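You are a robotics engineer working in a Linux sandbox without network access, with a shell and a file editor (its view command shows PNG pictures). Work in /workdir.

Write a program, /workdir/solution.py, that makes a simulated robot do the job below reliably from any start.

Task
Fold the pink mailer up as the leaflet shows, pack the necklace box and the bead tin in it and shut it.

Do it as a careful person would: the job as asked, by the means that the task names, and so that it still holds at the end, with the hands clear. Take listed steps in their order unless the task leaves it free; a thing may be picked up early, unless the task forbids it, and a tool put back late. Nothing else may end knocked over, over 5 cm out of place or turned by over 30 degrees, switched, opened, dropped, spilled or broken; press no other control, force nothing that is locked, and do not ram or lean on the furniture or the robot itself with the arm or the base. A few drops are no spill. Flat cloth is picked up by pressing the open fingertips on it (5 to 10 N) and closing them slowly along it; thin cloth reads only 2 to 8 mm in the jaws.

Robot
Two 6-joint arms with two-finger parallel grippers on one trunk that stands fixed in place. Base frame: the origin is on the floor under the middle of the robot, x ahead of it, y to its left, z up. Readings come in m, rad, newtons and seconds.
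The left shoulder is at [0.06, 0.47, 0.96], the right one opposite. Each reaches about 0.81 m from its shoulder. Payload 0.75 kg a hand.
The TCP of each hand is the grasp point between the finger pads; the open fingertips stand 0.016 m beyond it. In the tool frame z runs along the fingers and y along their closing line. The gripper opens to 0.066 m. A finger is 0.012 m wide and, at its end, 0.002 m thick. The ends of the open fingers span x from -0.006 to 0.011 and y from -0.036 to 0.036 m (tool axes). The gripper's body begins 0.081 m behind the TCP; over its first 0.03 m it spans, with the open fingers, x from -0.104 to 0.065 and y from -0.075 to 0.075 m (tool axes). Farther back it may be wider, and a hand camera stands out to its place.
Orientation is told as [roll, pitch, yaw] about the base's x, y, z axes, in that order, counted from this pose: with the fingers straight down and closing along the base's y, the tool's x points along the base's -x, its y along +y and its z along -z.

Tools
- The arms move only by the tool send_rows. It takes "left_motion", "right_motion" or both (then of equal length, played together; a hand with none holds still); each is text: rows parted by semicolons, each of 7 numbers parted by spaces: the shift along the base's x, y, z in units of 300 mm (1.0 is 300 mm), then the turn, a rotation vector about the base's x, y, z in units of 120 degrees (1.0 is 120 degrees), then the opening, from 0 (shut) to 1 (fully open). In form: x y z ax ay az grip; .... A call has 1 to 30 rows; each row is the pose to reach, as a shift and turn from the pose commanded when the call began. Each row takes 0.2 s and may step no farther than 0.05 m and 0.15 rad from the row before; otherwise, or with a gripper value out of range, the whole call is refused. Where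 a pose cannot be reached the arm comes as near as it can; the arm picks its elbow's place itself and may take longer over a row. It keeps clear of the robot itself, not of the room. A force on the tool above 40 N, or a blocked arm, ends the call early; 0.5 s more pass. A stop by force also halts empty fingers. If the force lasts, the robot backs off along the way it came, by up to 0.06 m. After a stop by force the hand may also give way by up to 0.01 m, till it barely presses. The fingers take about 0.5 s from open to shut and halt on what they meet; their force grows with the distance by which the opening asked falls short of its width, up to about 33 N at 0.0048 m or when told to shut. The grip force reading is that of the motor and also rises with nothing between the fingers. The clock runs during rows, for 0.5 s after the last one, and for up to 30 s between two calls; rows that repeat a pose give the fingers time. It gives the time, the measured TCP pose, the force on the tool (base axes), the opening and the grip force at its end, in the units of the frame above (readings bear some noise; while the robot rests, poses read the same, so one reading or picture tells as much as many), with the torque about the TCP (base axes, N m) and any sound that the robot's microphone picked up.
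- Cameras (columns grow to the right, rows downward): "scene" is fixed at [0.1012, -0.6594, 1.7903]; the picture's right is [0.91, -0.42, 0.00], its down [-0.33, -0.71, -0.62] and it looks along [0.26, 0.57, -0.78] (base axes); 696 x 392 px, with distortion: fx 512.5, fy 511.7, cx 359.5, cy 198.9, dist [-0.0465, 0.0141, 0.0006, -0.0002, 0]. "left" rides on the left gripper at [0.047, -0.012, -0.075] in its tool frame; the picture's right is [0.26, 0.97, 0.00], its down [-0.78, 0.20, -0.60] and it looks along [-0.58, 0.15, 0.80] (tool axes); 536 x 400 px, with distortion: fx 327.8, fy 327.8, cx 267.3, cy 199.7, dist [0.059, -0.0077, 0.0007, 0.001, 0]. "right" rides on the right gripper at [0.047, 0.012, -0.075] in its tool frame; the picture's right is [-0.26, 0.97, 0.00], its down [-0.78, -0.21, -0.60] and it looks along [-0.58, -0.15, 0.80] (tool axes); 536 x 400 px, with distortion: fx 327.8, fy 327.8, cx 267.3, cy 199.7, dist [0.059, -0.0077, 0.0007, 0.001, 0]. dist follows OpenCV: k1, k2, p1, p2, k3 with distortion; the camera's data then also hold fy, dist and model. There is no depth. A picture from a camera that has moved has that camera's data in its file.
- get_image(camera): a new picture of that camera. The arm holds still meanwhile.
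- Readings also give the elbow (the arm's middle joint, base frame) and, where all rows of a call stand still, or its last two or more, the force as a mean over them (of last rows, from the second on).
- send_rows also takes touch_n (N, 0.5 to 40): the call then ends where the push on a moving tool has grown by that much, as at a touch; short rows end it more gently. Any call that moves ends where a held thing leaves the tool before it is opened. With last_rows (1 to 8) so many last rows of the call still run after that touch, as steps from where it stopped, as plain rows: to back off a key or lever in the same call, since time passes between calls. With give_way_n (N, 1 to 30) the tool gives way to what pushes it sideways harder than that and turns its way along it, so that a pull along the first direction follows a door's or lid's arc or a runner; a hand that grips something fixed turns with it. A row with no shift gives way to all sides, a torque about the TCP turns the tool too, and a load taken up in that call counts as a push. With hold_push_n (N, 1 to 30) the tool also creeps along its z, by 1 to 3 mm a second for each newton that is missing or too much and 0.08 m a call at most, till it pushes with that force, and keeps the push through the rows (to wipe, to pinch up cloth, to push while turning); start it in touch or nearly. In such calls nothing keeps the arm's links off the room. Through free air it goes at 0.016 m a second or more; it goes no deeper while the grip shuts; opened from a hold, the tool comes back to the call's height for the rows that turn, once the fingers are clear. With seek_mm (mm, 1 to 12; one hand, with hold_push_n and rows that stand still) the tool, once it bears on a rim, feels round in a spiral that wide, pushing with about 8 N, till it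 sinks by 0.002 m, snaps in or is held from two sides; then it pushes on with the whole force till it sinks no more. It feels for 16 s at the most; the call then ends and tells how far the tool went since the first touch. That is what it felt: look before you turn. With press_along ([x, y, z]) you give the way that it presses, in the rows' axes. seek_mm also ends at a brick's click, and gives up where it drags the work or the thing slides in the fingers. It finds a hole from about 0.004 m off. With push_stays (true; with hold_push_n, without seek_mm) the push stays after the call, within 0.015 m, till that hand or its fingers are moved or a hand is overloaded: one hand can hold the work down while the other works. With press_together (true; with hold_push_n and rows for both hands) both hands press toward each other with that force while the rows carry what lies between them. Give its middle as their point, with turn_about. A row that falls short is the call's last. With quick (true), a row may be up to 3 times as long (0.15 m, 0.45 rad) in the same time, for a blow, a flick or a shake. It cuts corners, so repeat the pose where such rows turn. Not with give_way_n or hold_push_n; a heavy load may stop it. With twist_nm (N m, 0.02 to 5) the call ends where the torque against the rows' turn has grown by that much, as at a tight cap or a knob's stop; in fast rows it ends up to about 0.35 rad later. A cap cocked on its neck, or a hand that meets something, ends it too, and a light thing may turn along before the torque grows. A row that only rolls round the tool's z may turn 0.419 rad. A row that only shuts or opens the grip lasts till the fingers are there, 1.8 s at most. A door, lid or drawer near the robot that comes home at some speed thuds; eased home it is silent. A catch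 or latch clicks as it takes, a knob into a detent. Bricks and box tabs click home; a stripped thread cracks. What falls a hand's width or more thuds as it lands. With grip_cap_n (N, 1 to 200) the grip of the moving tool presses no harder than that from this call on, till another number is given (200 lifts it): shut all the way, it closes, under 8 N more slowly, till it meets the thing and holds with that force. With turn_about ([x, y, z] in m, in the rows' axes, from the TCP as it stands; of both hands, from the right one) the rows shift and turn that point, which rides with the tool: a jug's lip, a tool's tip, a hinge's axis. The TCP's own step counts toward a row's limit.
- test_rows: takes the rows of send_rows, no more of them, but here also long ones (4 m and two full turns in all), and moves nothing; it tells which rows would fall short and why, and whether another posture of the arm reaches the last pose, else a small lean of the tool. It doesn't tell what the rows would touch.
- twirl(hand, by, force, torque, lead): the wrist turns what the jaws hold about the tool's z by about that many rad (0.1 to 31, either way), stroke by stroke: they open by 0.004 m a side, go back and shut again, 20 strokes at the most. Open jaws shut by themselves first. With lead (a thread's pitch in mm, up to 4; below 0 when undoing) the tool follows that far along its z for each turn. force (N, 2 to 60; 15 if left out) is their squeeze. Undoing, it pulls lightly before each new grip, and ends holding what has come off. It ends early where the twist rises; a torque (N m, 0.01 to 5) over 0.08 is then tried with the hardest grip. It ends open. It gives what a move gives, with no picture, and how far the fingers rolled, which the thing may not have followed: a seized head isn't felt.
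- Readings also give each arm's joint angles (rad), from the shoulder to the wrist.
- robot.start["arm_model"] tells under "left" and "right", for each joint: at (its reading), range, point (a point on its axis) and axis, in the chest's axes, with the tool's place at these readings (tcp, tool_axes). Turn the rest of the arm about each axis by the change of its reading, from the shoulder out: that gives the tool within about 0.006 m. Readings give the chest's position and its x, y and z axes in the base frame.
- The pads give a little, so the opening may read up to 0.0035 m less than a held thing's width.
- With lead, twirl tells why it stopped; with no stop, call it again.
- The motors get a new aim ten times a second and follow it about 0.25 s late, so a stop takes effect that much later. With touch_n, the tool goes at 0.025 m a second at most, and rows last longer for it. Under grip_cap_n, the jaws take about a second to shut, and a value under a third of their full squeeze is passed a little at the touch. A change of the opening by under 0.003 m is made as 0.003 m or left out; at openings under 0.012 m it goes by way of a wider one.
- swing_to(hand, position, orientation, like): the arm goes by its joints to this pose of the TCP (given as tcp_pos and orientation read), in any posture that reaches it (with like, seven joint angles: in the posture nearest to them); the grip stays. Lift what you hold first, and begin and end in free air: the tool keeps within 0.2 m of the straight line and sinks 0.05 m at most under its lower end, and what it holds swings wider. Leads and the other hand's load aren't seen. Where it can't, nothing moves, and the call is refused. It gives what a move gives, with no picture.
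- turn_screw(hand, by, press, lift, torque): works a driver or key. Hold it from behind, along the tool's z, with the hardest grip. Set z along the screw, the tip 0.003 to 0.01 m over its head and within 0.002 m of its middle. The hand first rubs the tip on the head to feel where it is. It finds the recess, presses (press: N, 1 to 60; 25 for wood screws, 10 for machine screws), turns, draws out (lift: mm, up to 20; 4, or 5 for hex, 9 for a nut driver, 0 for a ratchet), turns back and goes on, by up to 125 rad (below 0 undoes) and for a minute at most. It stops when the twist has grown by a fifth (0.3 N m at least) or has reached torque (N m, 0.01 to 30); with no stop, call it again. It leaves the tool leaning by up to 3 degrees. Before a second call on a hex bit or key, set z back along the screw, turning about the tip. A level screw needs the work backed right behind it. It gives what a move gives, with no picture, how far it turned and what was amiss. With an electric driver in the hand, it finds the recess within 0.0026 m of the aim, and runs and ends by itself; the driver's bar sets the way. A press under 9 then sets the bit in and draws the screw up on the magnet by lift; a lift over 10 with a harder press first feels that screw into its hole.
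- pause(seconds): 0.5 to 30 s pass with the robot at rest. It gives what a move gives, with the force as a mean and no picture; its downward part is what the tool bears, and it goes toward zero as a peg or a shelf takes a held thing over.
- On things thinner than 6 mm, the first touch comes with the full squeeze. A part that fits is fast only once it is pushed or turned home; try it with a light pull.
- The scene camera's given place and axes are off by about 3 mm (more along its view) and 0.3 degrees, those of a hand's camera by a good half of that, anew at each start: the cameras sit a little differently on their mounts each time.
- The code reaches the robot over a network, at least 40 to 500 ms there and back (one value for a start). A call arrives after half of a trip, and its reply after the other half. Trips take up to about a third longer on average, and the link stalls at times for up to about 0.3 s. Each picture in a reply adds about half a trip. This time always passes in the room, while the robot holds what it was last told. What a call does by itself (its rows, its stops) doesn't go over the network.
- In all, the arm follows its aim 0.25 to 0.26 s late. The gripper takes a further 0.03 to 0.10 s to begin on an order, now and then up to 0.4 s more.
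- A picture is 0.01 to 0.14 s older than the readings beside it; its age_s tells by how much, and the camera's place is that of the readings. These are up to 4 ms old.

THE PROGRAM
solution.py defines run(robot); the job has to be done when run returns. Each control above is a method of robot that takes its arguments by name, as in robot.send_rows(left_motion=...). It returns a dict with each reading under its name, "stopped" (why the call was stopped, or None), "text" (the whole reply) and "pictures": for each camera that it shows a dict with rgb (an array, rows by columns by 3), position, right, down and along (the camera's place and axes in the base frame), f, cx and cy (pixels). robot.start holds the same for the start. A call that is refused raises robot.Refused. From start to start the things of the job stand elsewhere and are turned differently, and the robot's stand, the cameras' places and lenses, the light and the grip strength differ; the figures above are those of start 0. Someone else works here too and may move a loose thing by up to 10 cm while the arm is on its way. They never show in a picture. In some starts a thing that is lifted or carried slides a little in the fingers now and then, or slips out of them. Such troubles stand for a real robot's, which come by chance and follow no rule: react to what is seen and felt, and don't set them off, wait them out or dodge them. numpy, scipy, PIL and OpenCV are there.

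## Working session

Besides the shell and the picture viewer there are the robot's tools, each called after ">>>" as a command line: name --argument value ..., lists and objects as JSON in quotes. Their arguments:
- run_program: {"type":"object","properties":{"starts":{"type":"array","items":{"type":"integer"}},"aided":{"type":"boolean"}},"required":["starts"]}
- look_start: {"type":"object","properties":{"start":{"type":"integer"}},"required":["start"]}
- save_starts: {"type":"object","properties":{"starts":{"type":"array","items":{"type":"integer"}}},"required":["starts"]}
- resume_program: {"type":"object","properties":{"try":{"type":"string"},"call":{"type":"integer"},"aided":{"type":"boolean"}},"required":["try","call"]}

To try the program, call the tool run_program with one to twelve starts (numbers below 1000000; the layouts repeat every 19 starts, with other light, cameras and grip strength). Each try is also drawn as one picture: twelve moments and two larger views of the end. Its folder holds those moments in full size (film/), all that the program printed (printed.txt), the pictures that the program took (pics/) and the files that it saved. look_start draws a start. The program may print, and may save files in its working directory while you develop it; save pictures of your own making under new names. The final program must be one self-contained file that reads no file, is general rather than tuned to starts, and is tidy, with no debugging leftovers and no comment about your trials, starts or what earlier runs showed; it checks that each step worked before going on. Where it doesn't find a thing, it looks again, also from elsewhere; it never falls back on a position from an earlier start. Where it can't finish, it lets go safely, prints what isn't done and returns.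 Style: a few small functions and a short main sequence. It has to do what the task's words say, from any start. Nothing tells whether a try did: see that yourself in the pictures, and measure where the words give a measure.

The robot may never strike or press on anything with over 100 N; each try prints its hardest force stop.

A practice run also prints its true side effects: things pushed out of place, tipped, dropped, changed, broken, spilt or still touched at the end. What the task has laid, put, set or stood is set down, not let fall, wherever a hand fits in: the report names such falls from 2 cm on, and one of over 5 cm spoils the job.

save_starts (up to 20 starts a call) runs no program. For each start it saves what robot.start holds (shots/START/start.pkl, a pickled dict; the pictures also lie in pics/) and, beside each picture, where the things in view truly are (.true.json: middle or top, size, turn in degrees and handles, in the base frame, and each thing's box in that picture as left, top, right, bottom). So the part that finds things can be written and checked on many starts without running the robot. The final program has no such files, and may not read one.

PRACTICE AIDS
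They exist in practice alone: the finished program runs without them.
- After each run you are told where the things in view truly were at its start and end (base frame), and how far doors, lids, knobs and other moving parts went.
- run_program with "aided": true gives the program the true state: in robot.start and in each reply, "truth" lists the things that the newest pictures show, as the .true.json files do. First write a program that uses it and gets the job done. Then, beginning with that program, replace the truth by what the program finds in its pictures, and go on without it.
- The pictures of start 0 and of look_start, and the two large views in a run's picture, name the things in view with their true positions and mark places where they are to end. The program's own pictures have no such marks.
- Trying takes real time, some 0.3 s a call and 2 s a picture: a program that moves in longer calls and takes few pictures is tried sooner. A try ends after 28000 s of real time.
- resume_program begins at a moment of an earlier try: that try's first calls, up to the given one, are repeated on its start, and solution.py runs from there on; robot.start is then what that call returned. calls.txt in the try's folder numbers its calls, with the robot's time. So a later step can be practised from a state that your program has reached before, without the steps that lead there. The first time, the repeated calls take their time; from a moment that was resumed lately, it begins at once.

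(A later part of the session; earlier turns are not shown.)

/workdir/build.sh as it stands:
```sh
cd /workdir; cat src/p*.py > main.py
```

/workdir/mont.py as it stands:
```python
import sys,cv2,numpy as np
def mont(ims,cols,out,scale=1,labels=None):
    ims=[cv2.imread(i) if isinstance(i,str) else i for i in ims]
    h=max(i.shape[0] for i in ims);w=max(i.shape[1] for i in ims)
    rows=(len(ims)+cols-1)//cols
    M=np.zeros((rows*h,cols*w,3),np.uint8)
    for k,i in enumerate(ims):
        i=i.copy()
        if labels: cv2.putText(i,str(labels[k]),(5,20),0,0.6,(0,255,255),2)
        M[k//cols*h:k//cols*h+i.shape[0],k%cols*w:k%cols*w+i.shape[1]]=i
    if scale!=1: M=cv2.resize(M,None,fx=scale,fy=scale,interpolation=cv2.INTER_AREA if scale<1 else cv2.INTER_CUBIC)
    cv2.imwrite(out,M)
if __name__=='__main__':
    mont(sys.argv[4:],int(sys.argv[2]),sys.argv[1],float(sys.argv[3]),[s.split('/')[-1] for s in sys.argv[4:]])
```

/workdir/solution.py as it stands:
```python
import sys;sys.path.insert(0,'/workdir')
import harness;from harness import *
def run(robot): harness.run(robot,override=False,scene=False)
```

>>> run_program --starts '[578658,699543,925906,89,108,127,77,88]' --aided true

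```text
start 578658: the program ran to its end; ended at 2206 s after 1086 calls; force stops 1, the hardest at 40 N; side effects: none; picture: runs/083_start578658/film.png
truly, at the start (base frame, m): pink mailer middle [0.346, 0.279, 0.741], turned -72.0 degrees; necklace box middle [0.443, -0.03, 0.758], turned -57.0 degrees; pink mailer inside top [0.35, 0.28, 0.743], turned -72.0 degrees; bead tin middle [0.352, -0.08, 0.757], turned 119.0 degrees; pink mailer left back ear middle [0.395, 0.424, 0.741], turned to 0.0 degrees (shut 90.0, open 0.0); pink mailer left lid wing middle [0.488, 0.442, 0.741], turned to 0.0 degrees (shut 90.0, open 0.0); blue bead board middle [0.408, -0.049, 0.744], turned -61.0 degrees; pink mailer left outer wall middle [0.306, 0.402, 0.741], turned to 0.0 degrees (shut 90.0, open 0.0); pink mailer back wall middle [0.435, 0.308, 0.741], turned to -0.0 degrees (shut 90.0, open 0.0); pink mailer left wall top middle [0.295, 0.435, 0.741], turned to 0.0 degrees (shut 90.0, open 0.0); pink mailer lid middle [0.522, 0.336, 0.741], turned to -0.0 degrees (shut 90.0, open 0.0); pink mailer left inner wall middle [0.284, 0.468, 0.741], turned to 0.0 degrees (shut 90.0, open 0.0); pink mailer right inner wall middle [0.409, 0.089, 0.741], turned to 0.0 degrees (shut 90.0, open 0.0); pink mailer right wall top middle [0.398, 0.122, 0.741], turned to 0.0 degrees (shut 90.0, open 0.0); pink mailer right front ear middle [0.298, 0.134, 0.741], turned to -0.0 degrees (shut 90.0, open 0.0); pink mailer right outer wall middle [0.387, 0.155, 0.741], turned to 0.0 degrees (shut 90.0, open 0.0)
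truly, at the end (base frame, m): pink mailer left wall top middle [0.278, 0.21, 0.804], turned to 91.6 degrees (shut 90.0, open 0.0); pink mailer left outer wall middle [0.277, 0.213, 0.773], turned to 89.6 degrees (shut 90.0, open 0.0); pink mailer left inner wall middle [0.28, 0.207, 0.773], turned to 87.7 degrees (shut 90.0, open 0.0); pink mailer left lid wing middle [0.282, 0.202, 0.779], turned to 92.5 degrees (shut 90.0, open 0.0); blue bead board middle [0.408, -0.049, 0.744], turned -61.0 degrees; pink mailer right wall top middle [0.352, 0.035, 0.805], turned to 88.4 degrees (shut 90.0, open 0.0); pink mailer right outer wall middle [0.353, 0.032, 0.773], turned to 89.6 degrees (shut 90.0, open 0.0); pink mailer right inner wall middle [0.351, 0.038, 0.774], turned to 91.0 degrees (shut 90.0, open 0.0); pink mailer right lid wing middle [0.349, 0.042, 0.779], turned to 89.8 degrees (shut 90.0, open 0.0); pink mailer lid middle [0.315, 0.122, 0.802], turned to 91.0 degrees (shut 90.0, open 0.0); pink mailer back wall middle [0.371, 0.146, 0.773], turned to 91.2 degrees (shut 90.0, open 0.0); teal t-shirt middle [0.63, -0.237, 0.772], its own corners (two of the hem, then the upper outer ends) [[0.634, -0.316, 0.741], [0.626, -0.244, 0.741], [0.728, -0.188, 0.741], [0.553, -0.292, 0.741]], the middle of its top edge [0.652, -0.153, 0.745], 20% lying open; pink mailer tuck flap middle [0.261, 0.1, 0.772], turned to 88.6 degrees (shut 90.0, open 0.0); pink mailer front wall middle [0.258, 0.098, 0.773], turned to 89.2 degrees (shut 90.0, open 0.0)
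truly, parts that move: pink mailer left back ear turns from 90 (shut) to 0 (open) degrees: 0 at the start, -50.5 to 150.1 on the way, 89.6 at the end; pink mailer left lid wing turns from 90 (shut) to 0 (open) degrees: 0 at the start, -24.6 to 155.4 on the way, 92.5 at the end; pink mailer left outer wall turns from 90 (shut) to 0 (open) degrees: 0 at the start, -0.2 to 90.6 on the way, 89.6 at the end; pink mailer back wall turns from 90 (shut) to 0 (open) degrees: -0 at the start, -0.2 to 147.5 on the way, 91.2 at the end; pink mailer left wall top turns from 90 (shut) to 0 (open) degrees: 0 at the start, 0 to 97.9 on the way, 91.6 at the end; pink mailer lid turns from 90 (shut) to 0 (open) degrees: -0 at the start, -4.3 to 91 on the way, 91 at the end; pink mailer left inner wall turns from 90 (shut) to 0 (open) degrees: 0 at the start, 0 to 110.1 on the way, 87.7 at the end; pink mailer right inner wall turns from 90 (shut) to 0 (open) degrees: 0 at the start, 0 to 109.2 on the way, 91 at the end
OK #1085 t2206 real3681 fixes[]

start 699543: the program ran to its end; ended at 2162 s after 1038 calls; force stops 0; side effects: none; picture: runs/083_start699543/film.png
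truly, at the start (base frame, m): pink mailer middle [0.448, 0.229, 0.741], turned -57.0 degrees; necklace box middle [0.509, -0.102, 0.758], turned -93.0 degrees; pink mailer inside top [0.452, 0.232, 0.743], turned -57.0 degrees; bead tin middle [0.406, -0.09, 0.757], turned 83.0 degrees; pink mailer left back ear middle [0.458, 0.382, 0.741], turned to 0.0 degrees (shut 90.0, open 0.0); pink mailer left lid wing middle [0.543, 0.423, 0.741], turned to 0.0 degrees (shut 90.0, open 0.0); pink mailer left outer wall middle [0.377, 0.338, 0.741], turned to 0.0 degrees (shut 90.0, open 0.0); pink mailer left wall top middle [0.358, 0.367, 0.741], turned to 0.0 degrees (shut 90.0, open 0.0); blue bead board middle [0.469, -0.098, 0.744], turned -97.0 degrees; pink mailer left inner wall middle [0.34, 0.396, 0.741], turned to 0.0 degrees (shut 90.0, open 0.0); pink mailer back wall middle [0.527, 0.28, 0.741], turned to -0.0 degrees (shut 90.0, open 0.0); pink mailer right front ear middle [0.438, 0.077, 0.741], turned to -0.0 degrees (shut 90.0, open 0.0); pink mailer lid middle [0.603, 0.33, 0.741], turned to -0.0 degrees (shut 90.0, open 0.0); pink mailer left front ear middle [0.305, 0.282, 0.741], turned to -0.0 degrees (shut 90.0, open 0.0); pink mailer tuck flap middle [0.676, 0.378, 0.741], turned to -0.0 degrees (shut 90.0, open 0.0); pink mailer front wall middle [0.371, 0.179, 0.741], turned to 0.0 degrees (shut 90.0, open 0.0)
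truly, at the end (base frame, m): pink mailer right wall top middle [0.361, -0.007, 0.805], turned to 87.8 degrees (shut 90.0, open 0.0); pink mailer right outer wall middle [0.362, -0.01, 0.773], turned to 89.6 degrees (shut 90.0, open 0.0); pink mailer left wall top middle [0.29, 0.17, 0.805], turned to 90.3 degrees (shut 90.0, open 0.0); pink mailer right inner wall middle [0.359, -0.003, 0.774], turned to 91.5 degrees (shut 90.0, open 0.0); pink mailer right lid wing middle [0.357, 0.002, 0.779], turned to 93.4 degrees (shut 90.0, open 0.0); blue bead board middle [0.469, -0.098, 0.744], turned -97.0 degrees; pink mailer left outer wall middle [0.289, 0.173, 0.773], turned to 89.6 degrees (shut 90.0, open 0.0); pink mailer left inner wall middle [0.291, 0.167, 0.773], turned to 89.1 degrees (shut 90.0, open 0.0); pink mailer left lid wing middle [0.294, 0.162, 0.779], turned to 93.0 degrees (shut 90.0, open 0.0); pink mailer front wall middle [0.268, 0.059, 0.773], turned to 89.2 degrees (shut 90.0, open 0.0); pink mailer tuck flap middle [0.271, 0.06, 0.772], turned to 88.6 degrees (shut 90.0, open 0.0); pink mailer lid middle [0.326, 0.082, 0.802], turned to 91.0 degrees (shut 90.0, open 0.0); pink mailer back wall middle [0.382, 0.104, 0.773], turned to 91.2 degrees (shut 90.0, open 0.0)
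truly, parts that move: pink mailer left back ear turns from 90 (shut) to 0 (open) degrees: 0 at the start, -50.8 to 152.3 on the way, 89.6 at the end; pink mailer left lid wing turns from 90 (shut) to 0 (open) degrees: 0 at the start, -27.7 to 157.6 on the way, 93 at the end; pink mailer left outer wall turns from 90 (shut) to 0 (open) degrees: 0 at the start, -0.8 to 90.4 on the way, 89.6 at the end; pink mailer left wall top turns from 90 (shut) to 0 (open) degrees: 0 at the start, 0 to 98.1 on the way, 90.3 at the end; pink mailer left inner wall turns from 90 (shut) to 0 (open) degrees: 0 at the start, 0 to 109.8 on the way, 89.1 at the end; pink mailer back wall turns from 90 (shut) to 0 (open) degrees: -0 at the start, -0.1 to 146.6 on the way, 91.2 at the end; pink mailer right front ear turns from 90 (shut) to 0 (open) degrees: -0 at the start, -25.2 to 142.1 on the way, 89.5 at the end; pink mailer lid turns from 90 (shut) to 0 (open) degrees: -0 at the start, -5.2 to 91 on the way, 91 at the end
OK #1037 t2162 real3492 fixes[481]

start 925906: the program ran to its end; ended at 2126 s after 1023 calls; force stops 0; side effects: none; picture: runs/083_start925906/film.png
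truly, at the start (base frame, m): pink mailer middle [0.361, 0.235, 0.741], turned -94.0 degrees; necklace box middle [0.425, -0.119, 0.758], turned -70.0 degrees; pink mailer inside top [0.365, 0.235, 0.743], turned -94.0 degrees; bead tin middle [0.325, -0.148, 0.757], turned 106.0 degrees; pink mailer left outer wall middle [0.37, 0.365, 0.741], turned to 0.0 degrees (shut 90.0, open 0.0); pink mailer left back ear middle [0.461, 0.352, 0.741], turned to 0.0 degrees (shut 90.0, open 0.0); pink mailer right inner wall middle [0.348, 0.037, 0.741], turned to 0.0 degrees (shut 90.0, open 0.0); pink mailer left wall top middle [0.372, 0.4, 0.741], turned to 0.0 degrees (shut 90.0, open 0.0); blue bead board middle [0.387, -0.13, 0.744], turned -74.0 degrees; pink mailer left inner wall middle [0.374, 0.434, 0.741], turned to 0.0 degrees (shut 90.0, open 0.0); pink mailer back wall middle [0.454, 0.229, 0.741], turned to -0.0 degrees (shut 90.0, open 0.0); pink mailer right wall top middle [0.351, 0.071, 0.741], turned to 0.0 degrees (shut 90.0, open 0.0); pink mailer left front ear middle [0.278, 0.364, 0.741], turned to -0.0 degrees (shut 90.0, open 0.0); pink mailer front wall middle [0.269, 0.242, 0.741], turned to 0.0 degrees (shut 90.0, open 0.0); pink mailer right outer wall middle [0.353, 0.106, 0.741], turned to 0.0 degrees (shut 90.0, open 0.0); pink mailer right front ear middle [0.262, 0.119, 0.741], turned to -0.0 degrees (shut 90.0, open 0.0)
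truly, at the end (base frame, m): blue bead board middle [0.387, -0.13, 0.744], turned -74.0 degrees; pink mailer right wall top middle [0.359, 0.002, 0.805], turned to 87.9 degrees (shut 90.0, open 0.0); pink mailer right outer wall middle [0.361, -0.001, 0.773], turned to 89.6 degrees (shut 90.0, open 0.0); pink mailer left wall top middle [0.286, 0.177, 0.804], turned to 90.4 degrees (shut 90.0, open 0.0); pink mailer right lid wing middle [0.356, 0.009, 0.779], turned to 89.1 degrees (shut 90.0, open 0.0); pink mailer right inner wall middle [0.358, 0.005, 0.774], turned to 91.5 degrees (shut 90.0, open 0.0); pink mailer left outer wall middle [0.285, 0.18, 0.773], turned to 89.6 degrees (shut 90.0, open 0.0); pink mailer left inner wall middle [0.287, 0.174, 0.773], turned to 88.9 degrees (shut 90.0, open 0.0); pink mailer left lid wing middle [0.289, 0.169, 0.779], turned to 92.0 degrees (shut 90.0, open 0.0); pink mailer left front ear middle [0.254, 0.164, 0.772], turned to 89.5 degrees (shut 90.0, open 0.0); pink mailer front wall middle [0.265, 0.066, 0.773], turned to 89.2 degrees (shut 90.0, open 0.0); pink mailer tuck flap middle [0.268, 0.067, 0.772], turned to 88.6 degrees (shut 90.0, open 0.0); pink mailer lid middle [0.323, 0.09, 0.802], turned to 91.0 degrees (shut 90.0, open 0.0); pink mailer back wall middle [0.379, 0.113, 0.773], turned to 91.2 degrees (shut 90.0, open 0.0); teal t-shirt middle [0.63, -0.287, 0.772], its own corners (two of the hem, then the upper outer ends) [[0.634, -0.366, 0.741], [0.626, -0.294, 0.741], [0.728, -0.238, 0.741], [0.553, -0.342, 0.741]], the middle of its top edge [0.652, -0.203, 0.745], 20% lying open
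truly, parts that move: pink mailer left outer wall turns from 90 (shut) to 0 (open) degrees: 0 at the start, -0.4 to 90.4 on the way, 89.6 at the end; pink mailer left back ear turns from 90 (shut) to 0 (open) degrees: 0 at the start, -50 to 145.1 on the way, 89.6 at the end; pink mailer right inner wall turns from 90 (shut) to 0 (open) degrees: 0 at the start, 0 to 108.2 on the way, 91.5 at the end; pink mailer left wall top turns from 90 (shut) to 0 (open) degrees: 0 at the start, 0 to 98.7 on the way, 90.4 at the end; pink mailer left inner wall turns from 90 (shut) to 0 (open) degrees: 0 at the start, 0 to 110.5 on the way, 88.9 at the end; pink mailer back wall turns from 90 (shut) to 0 (open) degrees: -0 at the start, -0.1 to 146.1 on the way, 91.2 at the end; pink mailer right wall top turns from 90 (shut) to 0 (open) degrees: 0 at the start, -0.2 to 98.7 on the way, 87.9 at the end; pink mailer left front ear turns from 90 (shut) to 0 (open) degrees: -0 at the start, -53 to 160.2 on the way, 89.5 at the end
OK #1022 t2126 real3420 fixes[699]

start 89: the program ran to its end; ended at 2301 s after 1077 calls; force stops 1, the hardest at 40 N; side effects: none; picture: runs/083_start89/film.png
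truly, at the start (base frame, m): pink mailer middle [0.346, 0.279, 0.741], turned -72.0 degrees; necklace box middle [0.443, -0.03, 0.758], turned -57.0 degrees; pink mailer inside top [0.35, 0.28, 0.743], turned -72.0 degrees; bead tin middle [0.352, -0.08, 0.757], turned 119.0 degrees; blue bead board middle [0.408, -0.049, 0.744], turned -61.0 degrees; pink mailer left back ear middle [0.395, 0.424, 0.741], turned to 0.0 degrees (shut 90.0, open 0.0); pink mailer left outer wall middle [0.306, 0.402, 0.741], turned to 0.0 degrees (shut 90.0, open 0.0); pink mailer left wall top middle [0.295, 0.435, 0.741], turned to 0.0 degrees (shut 90.0, open 0.0); pink mailer left inner wall middle [0.284, 0.468, 0.741], turned to 0.0 degrees (shut 90.0, open 0.0); pink mailer left lid wing middle [0.488, 0.442, 0.741], turned to 0.0 degrees (shut 90.0, open 0.0); pink mailer right inner wall middle [0.409, 0.089, 0.741], turned to 0.0 degrees (shut 90.0, open 0.0); pink mailer back wall middle [0.435, 0.308, 0.741], turned to -0.0 degrees (shut 90.0, open 0.0); pink mailer right wall top middle [0.398, 0.122, 0.741], turned to 0.0 degrees (shut 90.0, open 0.0); pink mailer left front ear middle [0.221, 0.366, 0.741], turned to -0.0 degrees (shut 90.0, open 0.0); pink mailer right front ear middle [0.298, 0.134, 0.741], turned to -0.0 degrees (shut 90.0, open 0.0); pink mailer lid middle [0.522, 0.336, 0.741], turned to -0.0 degrees (shut 90.0, open 0.0)
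truly, at the end (base frame, m): pink mailer left wall top middle [0.288, 0.217, 0.804], turned to 91.3 degrees (shut 90.0, open 0.0); pink mailer left outer wall middle [0.286, 0.22, 0.773], turned to 89.6 degrees (shut 90.0, open 0.0); pink mailer left inner wall middle [0.289, 0.214, 0.773], turned to 88.1 degrees (shut 90.0, open 0.0); pink mailer left lid wing middle [0.292, 0.208, 0.779], turned to 94.0 degrees (shut 90.0, open 0.0); blue bead board middle [0.408, -0.049, 0.744], turned -61.0 degrees; pink mailer right wall top middle [0.363, 0.042, 0.805], turned to 88.7 degrees (shut 90.0, open 0.0); pink mailer right front ear middle [0.331, 0.029, 0.772], turned to 89.5 degrees (shut 90.0, open 0.0); pink mailer right outer wall middle [0.364, 0.039, 0.773], turned to 89.6 degrees (shut 90.0, open 0.0); pink mailer lid middle [0.326, 0.13, 0.802], turned to 91.0 degrees (shut 90.0, open 0.0); pink mailer right inner wall middle [0.361, 0.046, 0.774], turned to 90.7 degrees (shut 90.0, open 0.0); pink mailer right lid wing middle [0.36, 0.05, 0.779], turned to 89.1 degrees (shut 90.0, open 0.0); pink mailer back wall middle [0.381, 0.154, 0.773], turned to 91.2 degrees (shut 90.0, open 0.0); pink mailer tuck flap middle [0.271, 0.107, 0.772], turned to 88.6 degrees (shut 90.0, open 0.0); pink mailer front wall middle [0.268, 0.105, 0.773], turned to 89.2 degrees (shut 90.0, open 0.0); teal t-shirt middle [0.63, -0.237, 0.772], its own corners (two of the hem, then the upper outer ends) [[0.634, -0.316, 0.741], [0.626, -0.244, 0.741], [0.728, -0.188, 0.741], [0.553, -0.292, 0.741]], the middle of its top edge [0.652, -0.153, 0.745], 20% lying open
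truly, parts that move: pink mailer left back ear turns from 90 (shut) to 0 (open) degrees: 0 at the start, -50.2 to 150.6 on the way, 89.6 at the end; pink mailer left outer wall turns from 90 (shut) to 0 (open) degrees: 0 at the start, -0.3 to 90.4 on the way, 89.6 at the end; pink mailer left wall top turns from 90 (shut) to 0 (open) degrees: 0 at the start, 0 to 98 on the way, 91.3 at the end; pink mailer left inner wall turns from 90 (shut) to 0 (open) degrees: 0 at the start, 0 to 110.3 on the way, 88.1 at the end; pink mailer left lid wing turns from 90 (shut) to 0 (open) degrees: 0 at the start, -27.3 to 157.7 on the way, 94 at the end; pink mailer right inner wall turns from 90 (shut) to 0 (open) degrees: 0 at the start, 0 to 107.3 on the way, 90.7 at the end; pink mailer back wall turns from 90 (shut) to 0 (open) degrees: -0 at the start, -0.2 to 145.7 on the way, 91.2 at the end; pink mailer right wall top turns from 90 (shut) to 0 (open) degrees: 0 at the start, -0.2 to 99.4 on the way, 88.7 at the end
OK #1076 t2301 real3827 fixes[499]

start 108: the program ran to its end; ended at 2354 s after 986 calls; force stops 0; side effects: none; picture: runs/083_start108/film.png
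truly, at the start (base frame, m): pink mailer middle [0.346, 0.279, 0.741], turned -72.0 degrees; necklace box middle [0.443, -0.03, 0.758], turned -57.0 degrees; pink mailer inside top [0.35, 0.28, 0.743], turned -72.0 degrees; bead tin middle [0.352, -0.08, 0.757], turned 119.0 degrees; blue bead board middle [0.408, -0.049, 0.744], turned -61.0 degrees; pink mailer right inner wall middle [0.409, 0.089, 0.741], turned to 0.0 degrees (shut 90.0, open 0.0); pink mailer right wall top middle [0.398, 0.122, 0.741], turned to 0.0 degrees (shut 90.0, open 0.0); pink mailer right front ear middle [0.298, 0.134, 0.741], turned to -0.0 degrees (shut 90.0, open 0.0); pink mailer right outer wall middle [0.387, 0.155, 0.741], turned to 0.0 degrees (shut 90.0, open 0.0); pink mailer back wall middle [0.435, 0.308, 0.741], turned to -0.0 degrees (shut 90.0, open 0.0); pink mailer right back ear middle [0.472, 0.191, 0.741], turned to 0.0 degrees (shut 90.0, open 0.0); pink mailer left back ear middle [0.395, 0.424, 0.741], turned to 0.0 degrees (shut 90.0, open 0.0); pink mailer left outer wall middle [0.306, 0.402, 0.741], turned to 0.0 degrees (shut 90.0, open 0.0); pink mailer lid middle [0.522, 0.336, 0.741], turned to -0.0 degrees (shut 90.0, open 0.0); pink mailer left wall top middle [0.295, 0.435, 0.741], turned to 0.0 degrees (shut 90.0, open 0.0); pink mailer left lid wing middle [0.488, 0.442, 0.741], turned to 0.0 degrees (shut 90.0, open 0.0)
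truly, at the end (base frame, m): pink mailer left wall top middle [0.281, 0.217, 0.804], turned to 92.0 degrees (shut 90.0, open 0.0); pink mailer left outer wall middle [0.279, 0.22, 0.773], turned to 89.6 degrees (shut 90.0, open 0.0); pink mailer left lid wing middle [0.284, 0.208, 0.779], turned to 91.8 degrees (shut 90.0, open 0.0); pink mailer left inner wall middle [0.282, 0.213, 0.773], turned to 87.3 degrees (shut 90.0, open 0.0); blue bead board middle [0.408, -0.049, 0.744], turned -61.0 degrees; pink mailer right wall top middle [0.353, 0.041, 0.805], turned to 89.3 degrees (shut 90.0, open 0.0); pink mailer right outer wall middle [0.355, 0.038, 0.773], turned to 89.6 degrees (shut 90.0, open 0.0); pink mailer right inner wall middle [0.352, 0.044, 0.774], turned to 90.0 degrees (shut 90.0, open 0.0); pink mailer lid middle [0.317, 0.129, 0.802], turned to 91.0 degrees (shut 90.0, open 0.0); pink mailer right lid wing middle [0.35, 0.049, 0.779], turned to 91.8 degrees (shut 90.0, open 0.0); pink mailer back wall middle [0.373, 0.152, 0.773], turned to 91.2 degrees (shut 90.0, open 0.0); pink mailer tuck flap middle [0.263, 0.106, 0.772], turned to 88.6 degrees (shut 90.0, open 0.0); pink mailer front wall middle [0.26, 0.105, 0.773], turned to 89.2 degrees (shut 90.0, open 0.0); teal t-shirt middle [0.63, -0.237, 0.772], its own corners (two of the hem, then the upper outer ends) [[0.634, -0.316, 0.741], [0.626, -0.244, 0.741], [0.728, -0.188, 0.741], [0.553, -0.292, 0.741]], the middle of its top edge [0.652, -0.153, 0.745], 20% lying open
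truly, parts that move: pink mailer right inner wall turns from 90 (shut) to 0 (open) degrees: 0 at the start, -1.7 to 109.6 on the way, 90 at the end; pink mailer right wall top turns from 90 (shut) to 0 (open) degrees: 0 at the start, -1.8 to 98.9 on the way, 89.3 at the end; pink mailer right front ear turns from 90 (shut) to 0 (open) degrees: -0 at the start, -42.2 to 143.3 on the way, 89.5 at the end; pink mailer right outer wall turns from 90 (shut) to 0 (open) degrees: 0 at the start, -5.9 to 90.4 on the way, 89.6 at the end; pink mailer back wall turns from 90 (shut) to 0 (open) degrees: -0 at the start, -0.3 to 148.4 on the way, 91.2 at the end; pink mailer right back ear turns from 90 (shut) to 0 (open) degrees: 0 at the start, -29.3 to 154.2 on the way, 89.5 at the end; pink mailer left back ear turns from 90 (shut) to 0 (open) degrees: 0 at the start, -52.5 to 152.3 on the way, 89.6 at the end; pink mailer left outer wall turns from 90 (shut) to 0 (open) degrees: 0 at the start, -0.1 to 90.4 on the way, 89.6 at the end
OK #985 t2354 real3906 fixes[]

start 127: the program ran to its end; ended at 2170 s after 1022 calls; force stops 0; side effects: none; picture: runs/083_start127/film.png
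truly, at the start (base frame, m): pink mailer middle [0.346, 0.279, 0.741], turned -72.0 degrees; necklace box middle [0.443, -0.03, 0.758], turned -57.0 degrees; pink mailer inside top [0.35, 0.28, 0.743], turned -72.0 degrees; bead tin middle [0.352, -0.08, 0.757], turned 119.0 degrees; pink mailer back wall middle [0.435, 0.308, 0.741], turned to -0.0 degrees (shut 90.0, open 0.0); pink mailer left back ear middle [0.395, 0.424, 0.741], turned to 0.0 degrees (shut 90.0, open 0.0); pink mailer left lid wing middle [0.488, 0.442, 0.741], turned to 0.0 degrees (shut 90.0, open 0.0); pink mailer lid middle [0.522, 0.336, 0.741], turned to -0.0 degrees (shut 90.0, open 0.0); pink mailer left outer wall middle [0.306, 0.402, 0.741], turned to 0.0 degrees (shut 90.0, open 0.0); pink mailer left wall top middle [0.295, 0.435, 0.741], turned to 0.0 degrees (shut 90.0, open 0.0); pink mailer left inner wall middle [0.284, 0.468, 0.741], turned to 0.0 degrees (shut 90.0, open 0.0); blue bead board middle [0.408, -0.049, 0.744], turned -61.0 degrees; pink mailer right back ear middle [0.472, 0.191, 0.741], turned to 0.0 degrees (shut 90.0, open 0.0); pink mailer tuck flap middle [0.605, 0.364, 0.741], turned to -0.0 degrees (shut 90.0, open 0.0); pink mailer left front ear middle [0.221, 0.366, 0.741], turned to -0.0 degrees (shut 90.0, open 0.0); pink mailer right lid wing middle [0.557, 0.232, 0.741], turned to 0.0 degrees (shut 90.0, open 0.0)
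truly, at the end (base frame, m): pink mailer middle [0.322, 0.129, 0.741], turned -68.0 degrees; pink mailer left wall top middle [0.286, 0.217, 0.804], turned to 92.1 degrees (shut 90.0, open 0.0); pink mailer left outer wall middle [0.285, 0.22, 0.773], turned to 89.6 degrees (shut 90.0, open 0.0); pink mailer left inner wall middle [0.288, 0.213, 0.773], turned to 87.2 degrees (shut 90.0, open 0.0); pink mailer left lid wing middle [0.29, 0.208, 0.779], turned to 92.4 degrees (shut 90.0, open 0.0); blue bead board middle [0.408, -0.049, 0.744], turned -61.0 degrees; pink mailer right wall top middle [0.358, 0.041, 0.805], turned to 87.8 degrees (shut 90.0, open 0.0); pink mailer right outer wall middle [0.36, 0.038, 0.773], turned to 89.6 degrees (shut 90.0, open 0.0); pink mailer right inner wall middle [0.357, 0.044, 0.774], turned to 91.6 degrees (shut 90.0, open 0.0); pink mailer right lid wing middle [0.355, 0.05, 0.779], turned to 95.5 degrees (shut 90.0, open 0.0); pink mailer lid middle [0.322, 0.129, 0.802], turned to 91.0 degrees (shut 90.0, open 0.0); pink mailer back wall middle [0.379, 0.152, 0.773], turned to 91.2 degrees (shut 90.0, open 0.0); pink mailer tuck flap middle [0.268, 0.106, 0.772], turned to 88.6 degrees (shut 90.0, open 0.0); pink mailer front wall middle [0.265, 0.105, 0.773], turned to 89.2 degrees (shut 90.0, open 0.0); teal t-shirt middle [0.63, -0.237, 0.772], its own corners (two of the hem, then the upper outer ends) [[0.634, -0.316, 0.741], [0.626, -0.244, 0.741], [0.728, -0.188, 0.741], [0.553, -0.292, 0.741]], the middle of its top edge [0.652, -0.153, 0.745], 20% lying open
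truly, parts that move: pink mailer back wall turns from 90 (shut) to 0 (open) degrees: -0 at the start, -0.4 to 144.2 on the way, 91.2 at the end; pink mailer left back ear turns from 90 (shut) to 0 (open) degrees: 0 at the start, -51.9 to 150.2 on the way, 89.6 at the end; pink mailer left lid wing turns from 90 (shut) to 0 (open) degrees: 0 at the start, -27.1 to 155.3 on the way, 92.4 at the end; pink mailer lid turns from 90 (shut) to 0 (open) degrees: -0 at the start, -5 to 91 on the way, 91 at the end; pink mailer left outer wall turns from 90 (shut) to 0 (open) degrees: 0 at the start, -0.2 to 90.7 on the way, 89.6 at the end; pink mailer left wall top turns from 90 (shut) to 0 (open) degrees: 0 at the start, 0 to 97.2 on the way, 92.1 at the end; pink mailer left inner wall turns from 90 (shut) to 0 (open) degrees: 0 at the start, 0 to 110.1 on the way, 87.2 at the end; pink mailer right back ear turns from 90 (shut) to 0 (open) degrees: 0 at the start, -18.7 to 153.7 on the way, 89.5 at the end
OK #1021 t2170 real3569 fixes[435]

start 77: the program ran to its end; ended at 2075 s after 973 calls; force stops 0; side effects: none; picture: runs/083_start77/film.png
truly, at the start (base frame, m): pink mailer middle [0.449, 0.229, 0.741], turned -57.0 degrees; necklace box middle [0.509, -0.102, 0.758], turned -93.0 degrees; pink mailer inside top [0.452, 0.231, 0.743], turned -57.0 degrees; bead tin middle [0.406, -0.091, 0.757], turned 83.0 degrees; pink mailer left outer wall middle [0.378, 0.338, 0.741], turned to 0.0 degrees (shut 90.0, open 0.0); pink mailer left wall top middle [0.359, 0.367, 0.741], turned to 0.0 degrees (shut 90.0, open 0.0); pink mailer left front ear middle [0.305, 0.282, 0.741], turned to -0.0 degrees (shut 90.0, open 0.0); pink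 mailer left inner wall middle [0.34, 0.396, 0.741], turned to 0.0 degrees (shut 90.0, open 0.0); pink mailer left back ear middle [0.459, 0.382, 0.741], turned to 0.0 degrees (shut 90.0, open 0.0); pink mailer front wall middle [0.371, 0.179, 0.741], turned to 0.0 degrees (shut 90.0, open 0.0); pink mailer back wall middle [0.527, 0.28, 0.741], turned to -0.0 degrees (shut 90.0, open 0.0); pink mailer left lid wing middle [0.544, 0.423, 0.741], turned to 0.0 degrees (shut 90.0, open 0.0); pink mailer lid middle [0.603, 0.33, 0.741], turned to -0.0 degrees (shut 90.0, open 0.0); pink mailer right outer wall middle [0.52, 0.12, 0.741], turned to 0.0 degrees (shut 90.0, open 0.0); pink mailer right front ear middle [0.439, 0.077, 0.741], turned to -0.0 degrees (shut 90.0, open 0.0); pink mailer right back ear middle [0.592, 0.177, 0.741], turned to 0.0 degrees (shut 90.0, open 0.0)
truly, at the end (base frame, m): pink mailer right wall top middle [0.356, 0.002, 0.805], turned to 88.6 degrees (shut 90.0, open 0.0); pink mailer left wall top middle [0.287, 0.179, 0.805], turned to 89.1 degrees (shut 90.0, open 0.0); pink mailer right outer wall middle [0.357, -0.002, 0.773], turned to 89.6 degrees (shut 90.0, open 0.0); pink mailer left outer wall middle [0.286, 0.182, 0.773], turned to 89.6 degrees (shut 90.0, open 0.0); blue bead board middle [0.469, -0.098, 0.744], turned -97.0 degrees; pink mailer right inner wall middle [0.355, 0.005, 0.774], turned to 90.8 degrees (shut 90.0, open 0.0); pink mailer right lid wing middle [0.353, 0.01, 0.779], turned to 90.7 degrees (shut 90.0, open 0.0); pink mailer left inner wall middle [0.288, 0.175, 0.774], turned to 90.3 degrees (shut 90.0, open 0.0); pink mailer left lid wing middle [0.291, 0.17, 0.779], turned to 93.9 degrees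 (shut 90.0, open 0.0); pink mailer front wall middle [0.264, 0.068, 0.773], turned to 89.2 degrees (shut 90.0, open 0.0); pink mailer tuck flap middle [0.267, 0.069, 0.772], turned to 88.6 degrees (shut 90.0, open 0.0); pink mailer lid middle [0.322, 0.09, 0.802], turned to 91.0 degrees (shut 90.0, open 0.0); pink mailer back wall middle [0.378, 0.112, 0.773], turned to 91.2 degrees (shut 90.0, open 0.0)
truly, parts that move: pink mailer left outer wall turns from 90 (shut) to 0 (open) degrees: 0 at the start, -0.4 to 90.4 on the way, 89.6 at the end; pink mailer left wall top turns from 90 (shut) to 0 (open) degrees: 0 at the start, 0 to 98 on the way, 89.1 at the end; pink mailer left front ear turns from 90 (shut) to 0 (open) degrees: -0 at the start, -51.8 to 156.4 on the way, 89.5 at the end; pink mailer left inner wall turns from 90 (shut) to 0 (open) degrees: 0 at the start, 0 to 109.5 on the way, 90.3 at the end; pink mailer left back ear turns from 90 (shut) to 0 (open) degrees: 0 at the start, -50.6 to 152 on the way, 89.6 at the end; pink mailer front wall turns from 90 (shut) to 0 (open) degrees: 0 at the start, -0.3 to 150.6 on the way, 89.2 at the end; pink mailer back wall turns from 90 (shut) to 0 (open) degrees: -0 at the start, -0.2 to 146 on the way, 91.2 at the end; pink mailer left lid wing turns from 90 (shut) to 0 (open) degrees: 0 at the start, -23.7 to 157.6 on the way, 93.9 at the end
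OK #972 t2075 real3479 fixes[420, 566]

start 88: the program ran to its end; ended at 2208 s after 1029 calls; force stops 0; side effects: none; picture: runs/083_start88/film.png
truly, at the start (base frame, m): pink mailer middle [0.364, 0.176, 0.741], turned -63.0 degrees; necklace box middle [0.347, -0.132, 0.758], turned -18.0 degrees; pink mailer inside top [0.368, 0.178, 0.743], turned -63.0 degrees; bead tin middle [0.307, -0.228, 0.757], turned 158.0 degrees; blue bead board middle [0.331, -0.169, 0.744], turned -22.0 degrees; pink mailer right front ear middle [0.338, 0.025, 0.741], turned to -0.0 degrees (shut 90.0, open 0.0); pink mailer front wall middle [0.282, 0.134, 0.741], turned to 0.0 degrees (shut 90.0, open 0.0); pink mailer right inner wall middle [0.455, -0.001, 0.741], turned to 0.0 degrees (shut 90.0, open 0.0); pink mailer right wall top middle [0.439, 0.029, 0.741], turned to 0.0 degrees (shut 90.0, open 0.0); pink mailer left front ear middle [0.227, 0.243, 0.741], turned to -0.0 degrees (shut 90.0, open 0.0); pink mailer right outer wall middle [0.423, 0.06, 0.741], turned to 0.0 degrees (shut 90.0, open 0.0); pink mailer left outer wall middle [0.305, 0.292, 0.741], turned to 0.0 degrees (shut 90.0, open 0.0); pink mailer left wall top middle [0.289, 0.323, 0.741], turned to 0.0 degrees (shut 90.0, open 0.0); pink mailer back wall middle [0.447, 0.219, 0.741], turned to -0.0 degrees (shut 90.0, open 0.0); pink mailer left inner wall middle [0.274, 0.354, 0.741], turned to 0.0 degrees (shut 90.0, open 0.0); pink mailer right back ear middle [0.502, 0.109, 0.741], turned to 0.0 degrees (shut 90.0, open 0.0)
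truly, at the end (base frame, m): blue bead board middle [0.331, -0.169, 0.744], turned -22.0 degrees; pink mailer right wall top middle [0.352, -0.012, 0.805], turned to 87.3 degrees (shut 90.0, open 0.0); pink mailer right outer wall middle [0.353, -0.015, 0.773], turned to 89.6 degrees (shut 90.0, open 0.0); pink mailer right lid wing middle [0.35, -0.004, 0.779], turned to 89.1 degrees (shut 90.0, open 0.0); pink mailer right inner wall middle [0.351, -0.008, 0.774], turned to 92.1 degrees (shut 90.0, open 0.0); pink mailer left wall top middle [0.286, 0.167, 0.805], turned to 90.3 degrees (shut 90.0, open 0.0); pink mailer left outer wall middle [0.285, 0.17, 0.773], turned to 89.6 degrees (shut 90.0, open 0.0); pink mailer left inner wall middle [0.288, 0.163, 0.773], turned to 89.0 degrees (shut 90.0, open 0.0); pink mailer left lid wing middle [0.29, 0.158, 0.779], turned to 93.9 degrees (shut 90.0, open 0.0); pink mailer front wall middle [0.261, 0.056, 0.773], turned to 89.2 degrees (shut 90.0, open 0.0); pink mailer tuck flap middle [0.264, 0.057, 0.772], turned to 88.6 degrees (shut 90.0, open 0.0); pink mailer lid middle [0.32, 0.078, 0.802], turned to 91.0 degrees (shut 90.0, open 0.0); pink mailer back wall middle [0.376, 0.099, 0.773], turned to 91.2 degrees (shut 90.0, open 0.0); teal t-shirt middle [0.68, -0.287, 0.772], its own corners (two of the hem, then the upper outer ends) [[0.685, -0.366, 0.741], [0.676, -0.294, 0.741], [0.778, -0.237, 0.741], [0.603, -0.341, 0.741]], the middle of its top edge [0.702, -0.203, 0.745], 20% lying open
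truly, parts that move: pink mailer right front ear turns from 90 (shut) to 0 (open) degrees: -0 at the start, -31.7 to 150.7 on the way, 89.5 at the end; pink mailer front wall turns from 90 (shut) to 0 (open) degrees: 0 at the start, -0.4 to 149.2 on the way, 89.2 at the end; pink mailer right inner wall turns from 90 (shut) to 0 (open) degrees: 0 at the start, 0 to 110.3 on the way, 92.1 at the end; pink mailer right wall top turns from 90 (shut) to 0 (open) degrees: 0 at the start, -0.2 to 98 on the way, 87.3 at the end; pink mailer left front ear turns from 90 (shut) to 0 (open) degrees: -0 at the start, -49.4 to 138 on the way, 89.5 at the end; pink mailer right outer wall turns from 90 (shut) to 0 (open) degrees: 0 at the start, -4.6 to 90.4 on the way, 89.6 at the end; pink mailer left outer wall turns from 90 (shut) to 0 (open) degrees: 0 at the start, 0 to 91.1 on the way, 89.6 at the end; pink mailer left wall top turns from 90 (shut) to 0 (open) degrees: 0 at the start, 0 to 92.9 on the way, 90.3 at the end
OK #1028 t2208 real3671 fixes[432]
```

```bash
cd /workdir; sh build.sh; cp main.py solution.py; cmp main.py old/main_083.py && echo same; wc solution.py; ls runs | tail -20
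```

```text
same
 1815 10881 83438 solution.py
081_start159861
081_start214328
081_start295278
081_start439765
081_start511706
081_start578658
081_start699543
081_start717962
081_start828497
081_start844280
081_start939337
082_start578658
083_start108
083_start127
083_start578658
083_start699543
083_start77
083_start88
083_start89
083_start925906
```

```bash
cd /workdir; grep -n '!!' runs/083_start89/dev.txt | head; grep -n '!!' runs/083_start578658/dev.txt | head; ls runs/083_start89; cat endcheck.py
```

```text
21:   !! 162 ['stopped in row 4 (left hand): the force on the tool passed its limit at 40 N (the readings are from after the stop); the commanded pose is now the mea']
40:   !! 330 ["left hand out of reach, approached as far as the arm can: row 4 (row 4: the arm can't take that pose from this posture; short by 0.005 m and 0.087 rad"]
53:   !! 489 ['heard: click, click']
86:   !! 762 ['heard: click, click']
119:   !! 1012 ['stopped in row 9 (right hand): the held thing left the tool; the commanded pose is now the measured one']
124:   !! 1054 ["left hand out of reach, approached as far as the arm can: row 29 (row 29: the arm would meet the robot's body; short by 0.003 m and 0.035 rad)"]
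9:   !! 65 ['stopped in row 17 (left hand): the force on the tool passed its limit at 40 N (the readings are from after the stop); the commanded pose is now the me']
41:   !! 333 ["left hand out of reach, approached as far as the arm can: row 5 (row 5: the arm can't take that pose from this posture; short by 0.007 m and 0.017 rad"]
42:   !! 334 ["left hand out of reach, approached as far as the arm can: row 1 (row 1: the arm can't take that pose from this posture; short by 0.015 m and 0.017 rad"]
44:   !! 357 ["left hand out of reach, approached as far as the arm can: row 3 (row 3: the arm can't take that pose from this posture; short by 0.003 m and 0.017 rad"]
45:   !! 358 ["left hand out of reach, approached as far as the arm can: row 1 (row 1: the arm can't take that pose from this posture; short by 0.006 m and 0.017 rad"]
48:   !! 382 ["left hand out of reach, approached as far as the arm can: row 4 (row 4: the arm can't take that pose from this posture; short by 0.005 m and 0.087 rad"]
55:   !! 457 ['heard: click, click']
84:   !! 715 ['stopped in row 19 (right hand): the held thing left the tool; the commanded pose is now the measured one']
85:   !! 723 ['heard: click, click']
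120:   !! 1026 ['stopped in row 4 (right hand): the held thing left the tool; the commanded pose is now the measured one']
calls.pkl
calls.txt
dev.txt
film
film.png
main_used.py
pics
printed.txt
solution.py
st_1001.pkl
st_1026.pkl
st_1044.pkl
st_1069.pkl
st_130.pkl
st_154.pkl
st_171.pkl
st_185.pkl
st_217.pkl
st_243.pkl
st_260.pkl
st_281.pkl
st_301.pkl
st_319.pkl
st_343.pkl
st_370.pkl
st_400.pkl
st_430.pkl
st_461.pkl
st_476.pkl
st_499.pkl
st_539.pkl
st_554.pkl
st_568.pkl
st_585.pkl
st_602.pkl
st_623.pkl
st_637.pkl
st_660.pkl
st_678.pkl
st_708.pkl
st_728.pkl
st_74.pkl
st_744.pkl
st_775.pkl
st_801.pkl
st_813.pkl
st_840.pkl
st_87.pkl
st_872.pkl
st_893.pkl
st_917.pkl
st_935.pkl
st_953.pkl
st_978.pkl
st_98.pkl
st_end.pkl
st_s0.pkl
st_s1.pkl
st_s2.pkl
st_s3.pkl
st_s4.pkl
st_s5.pkl
st_s6.pkl
st_s7.pkl
views.pkl
"""endcheck.py run: per start, the last right-hand picture of the packing step and the last film frame"""
import glob,sys,os,re
from mont import mont
F=[];L=[]
for d in sorted(glob.glob(f'runs/{sys.argv[1]}_start*')):
    P=sorted((int(os.path.basename(p).split('_')[0]),p) for p in glob.glob(d+'/pics/*.png'))
    runs=[];
    for n,p in P:
        s='right' in p
        if runs and runs[-1][0]==s: runs[-1][1].append(p)
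        else: runs.append([s,[p]])
    big=max((r for r in runs if r[0]),key=lambda r:len(r[1]))[1]
    F+=[big[-2],sorted(glob.glob(d+'/film/*.png'))[-1]];L+=[d[14:]+' '+os.path.basename(big[-2]),d[14:]+' end']
mont(F[::2],4,'v/in.png',0.6,L[::2]); mont(F[1::2],4,'v/end.png',0.55,L[1::2])
```

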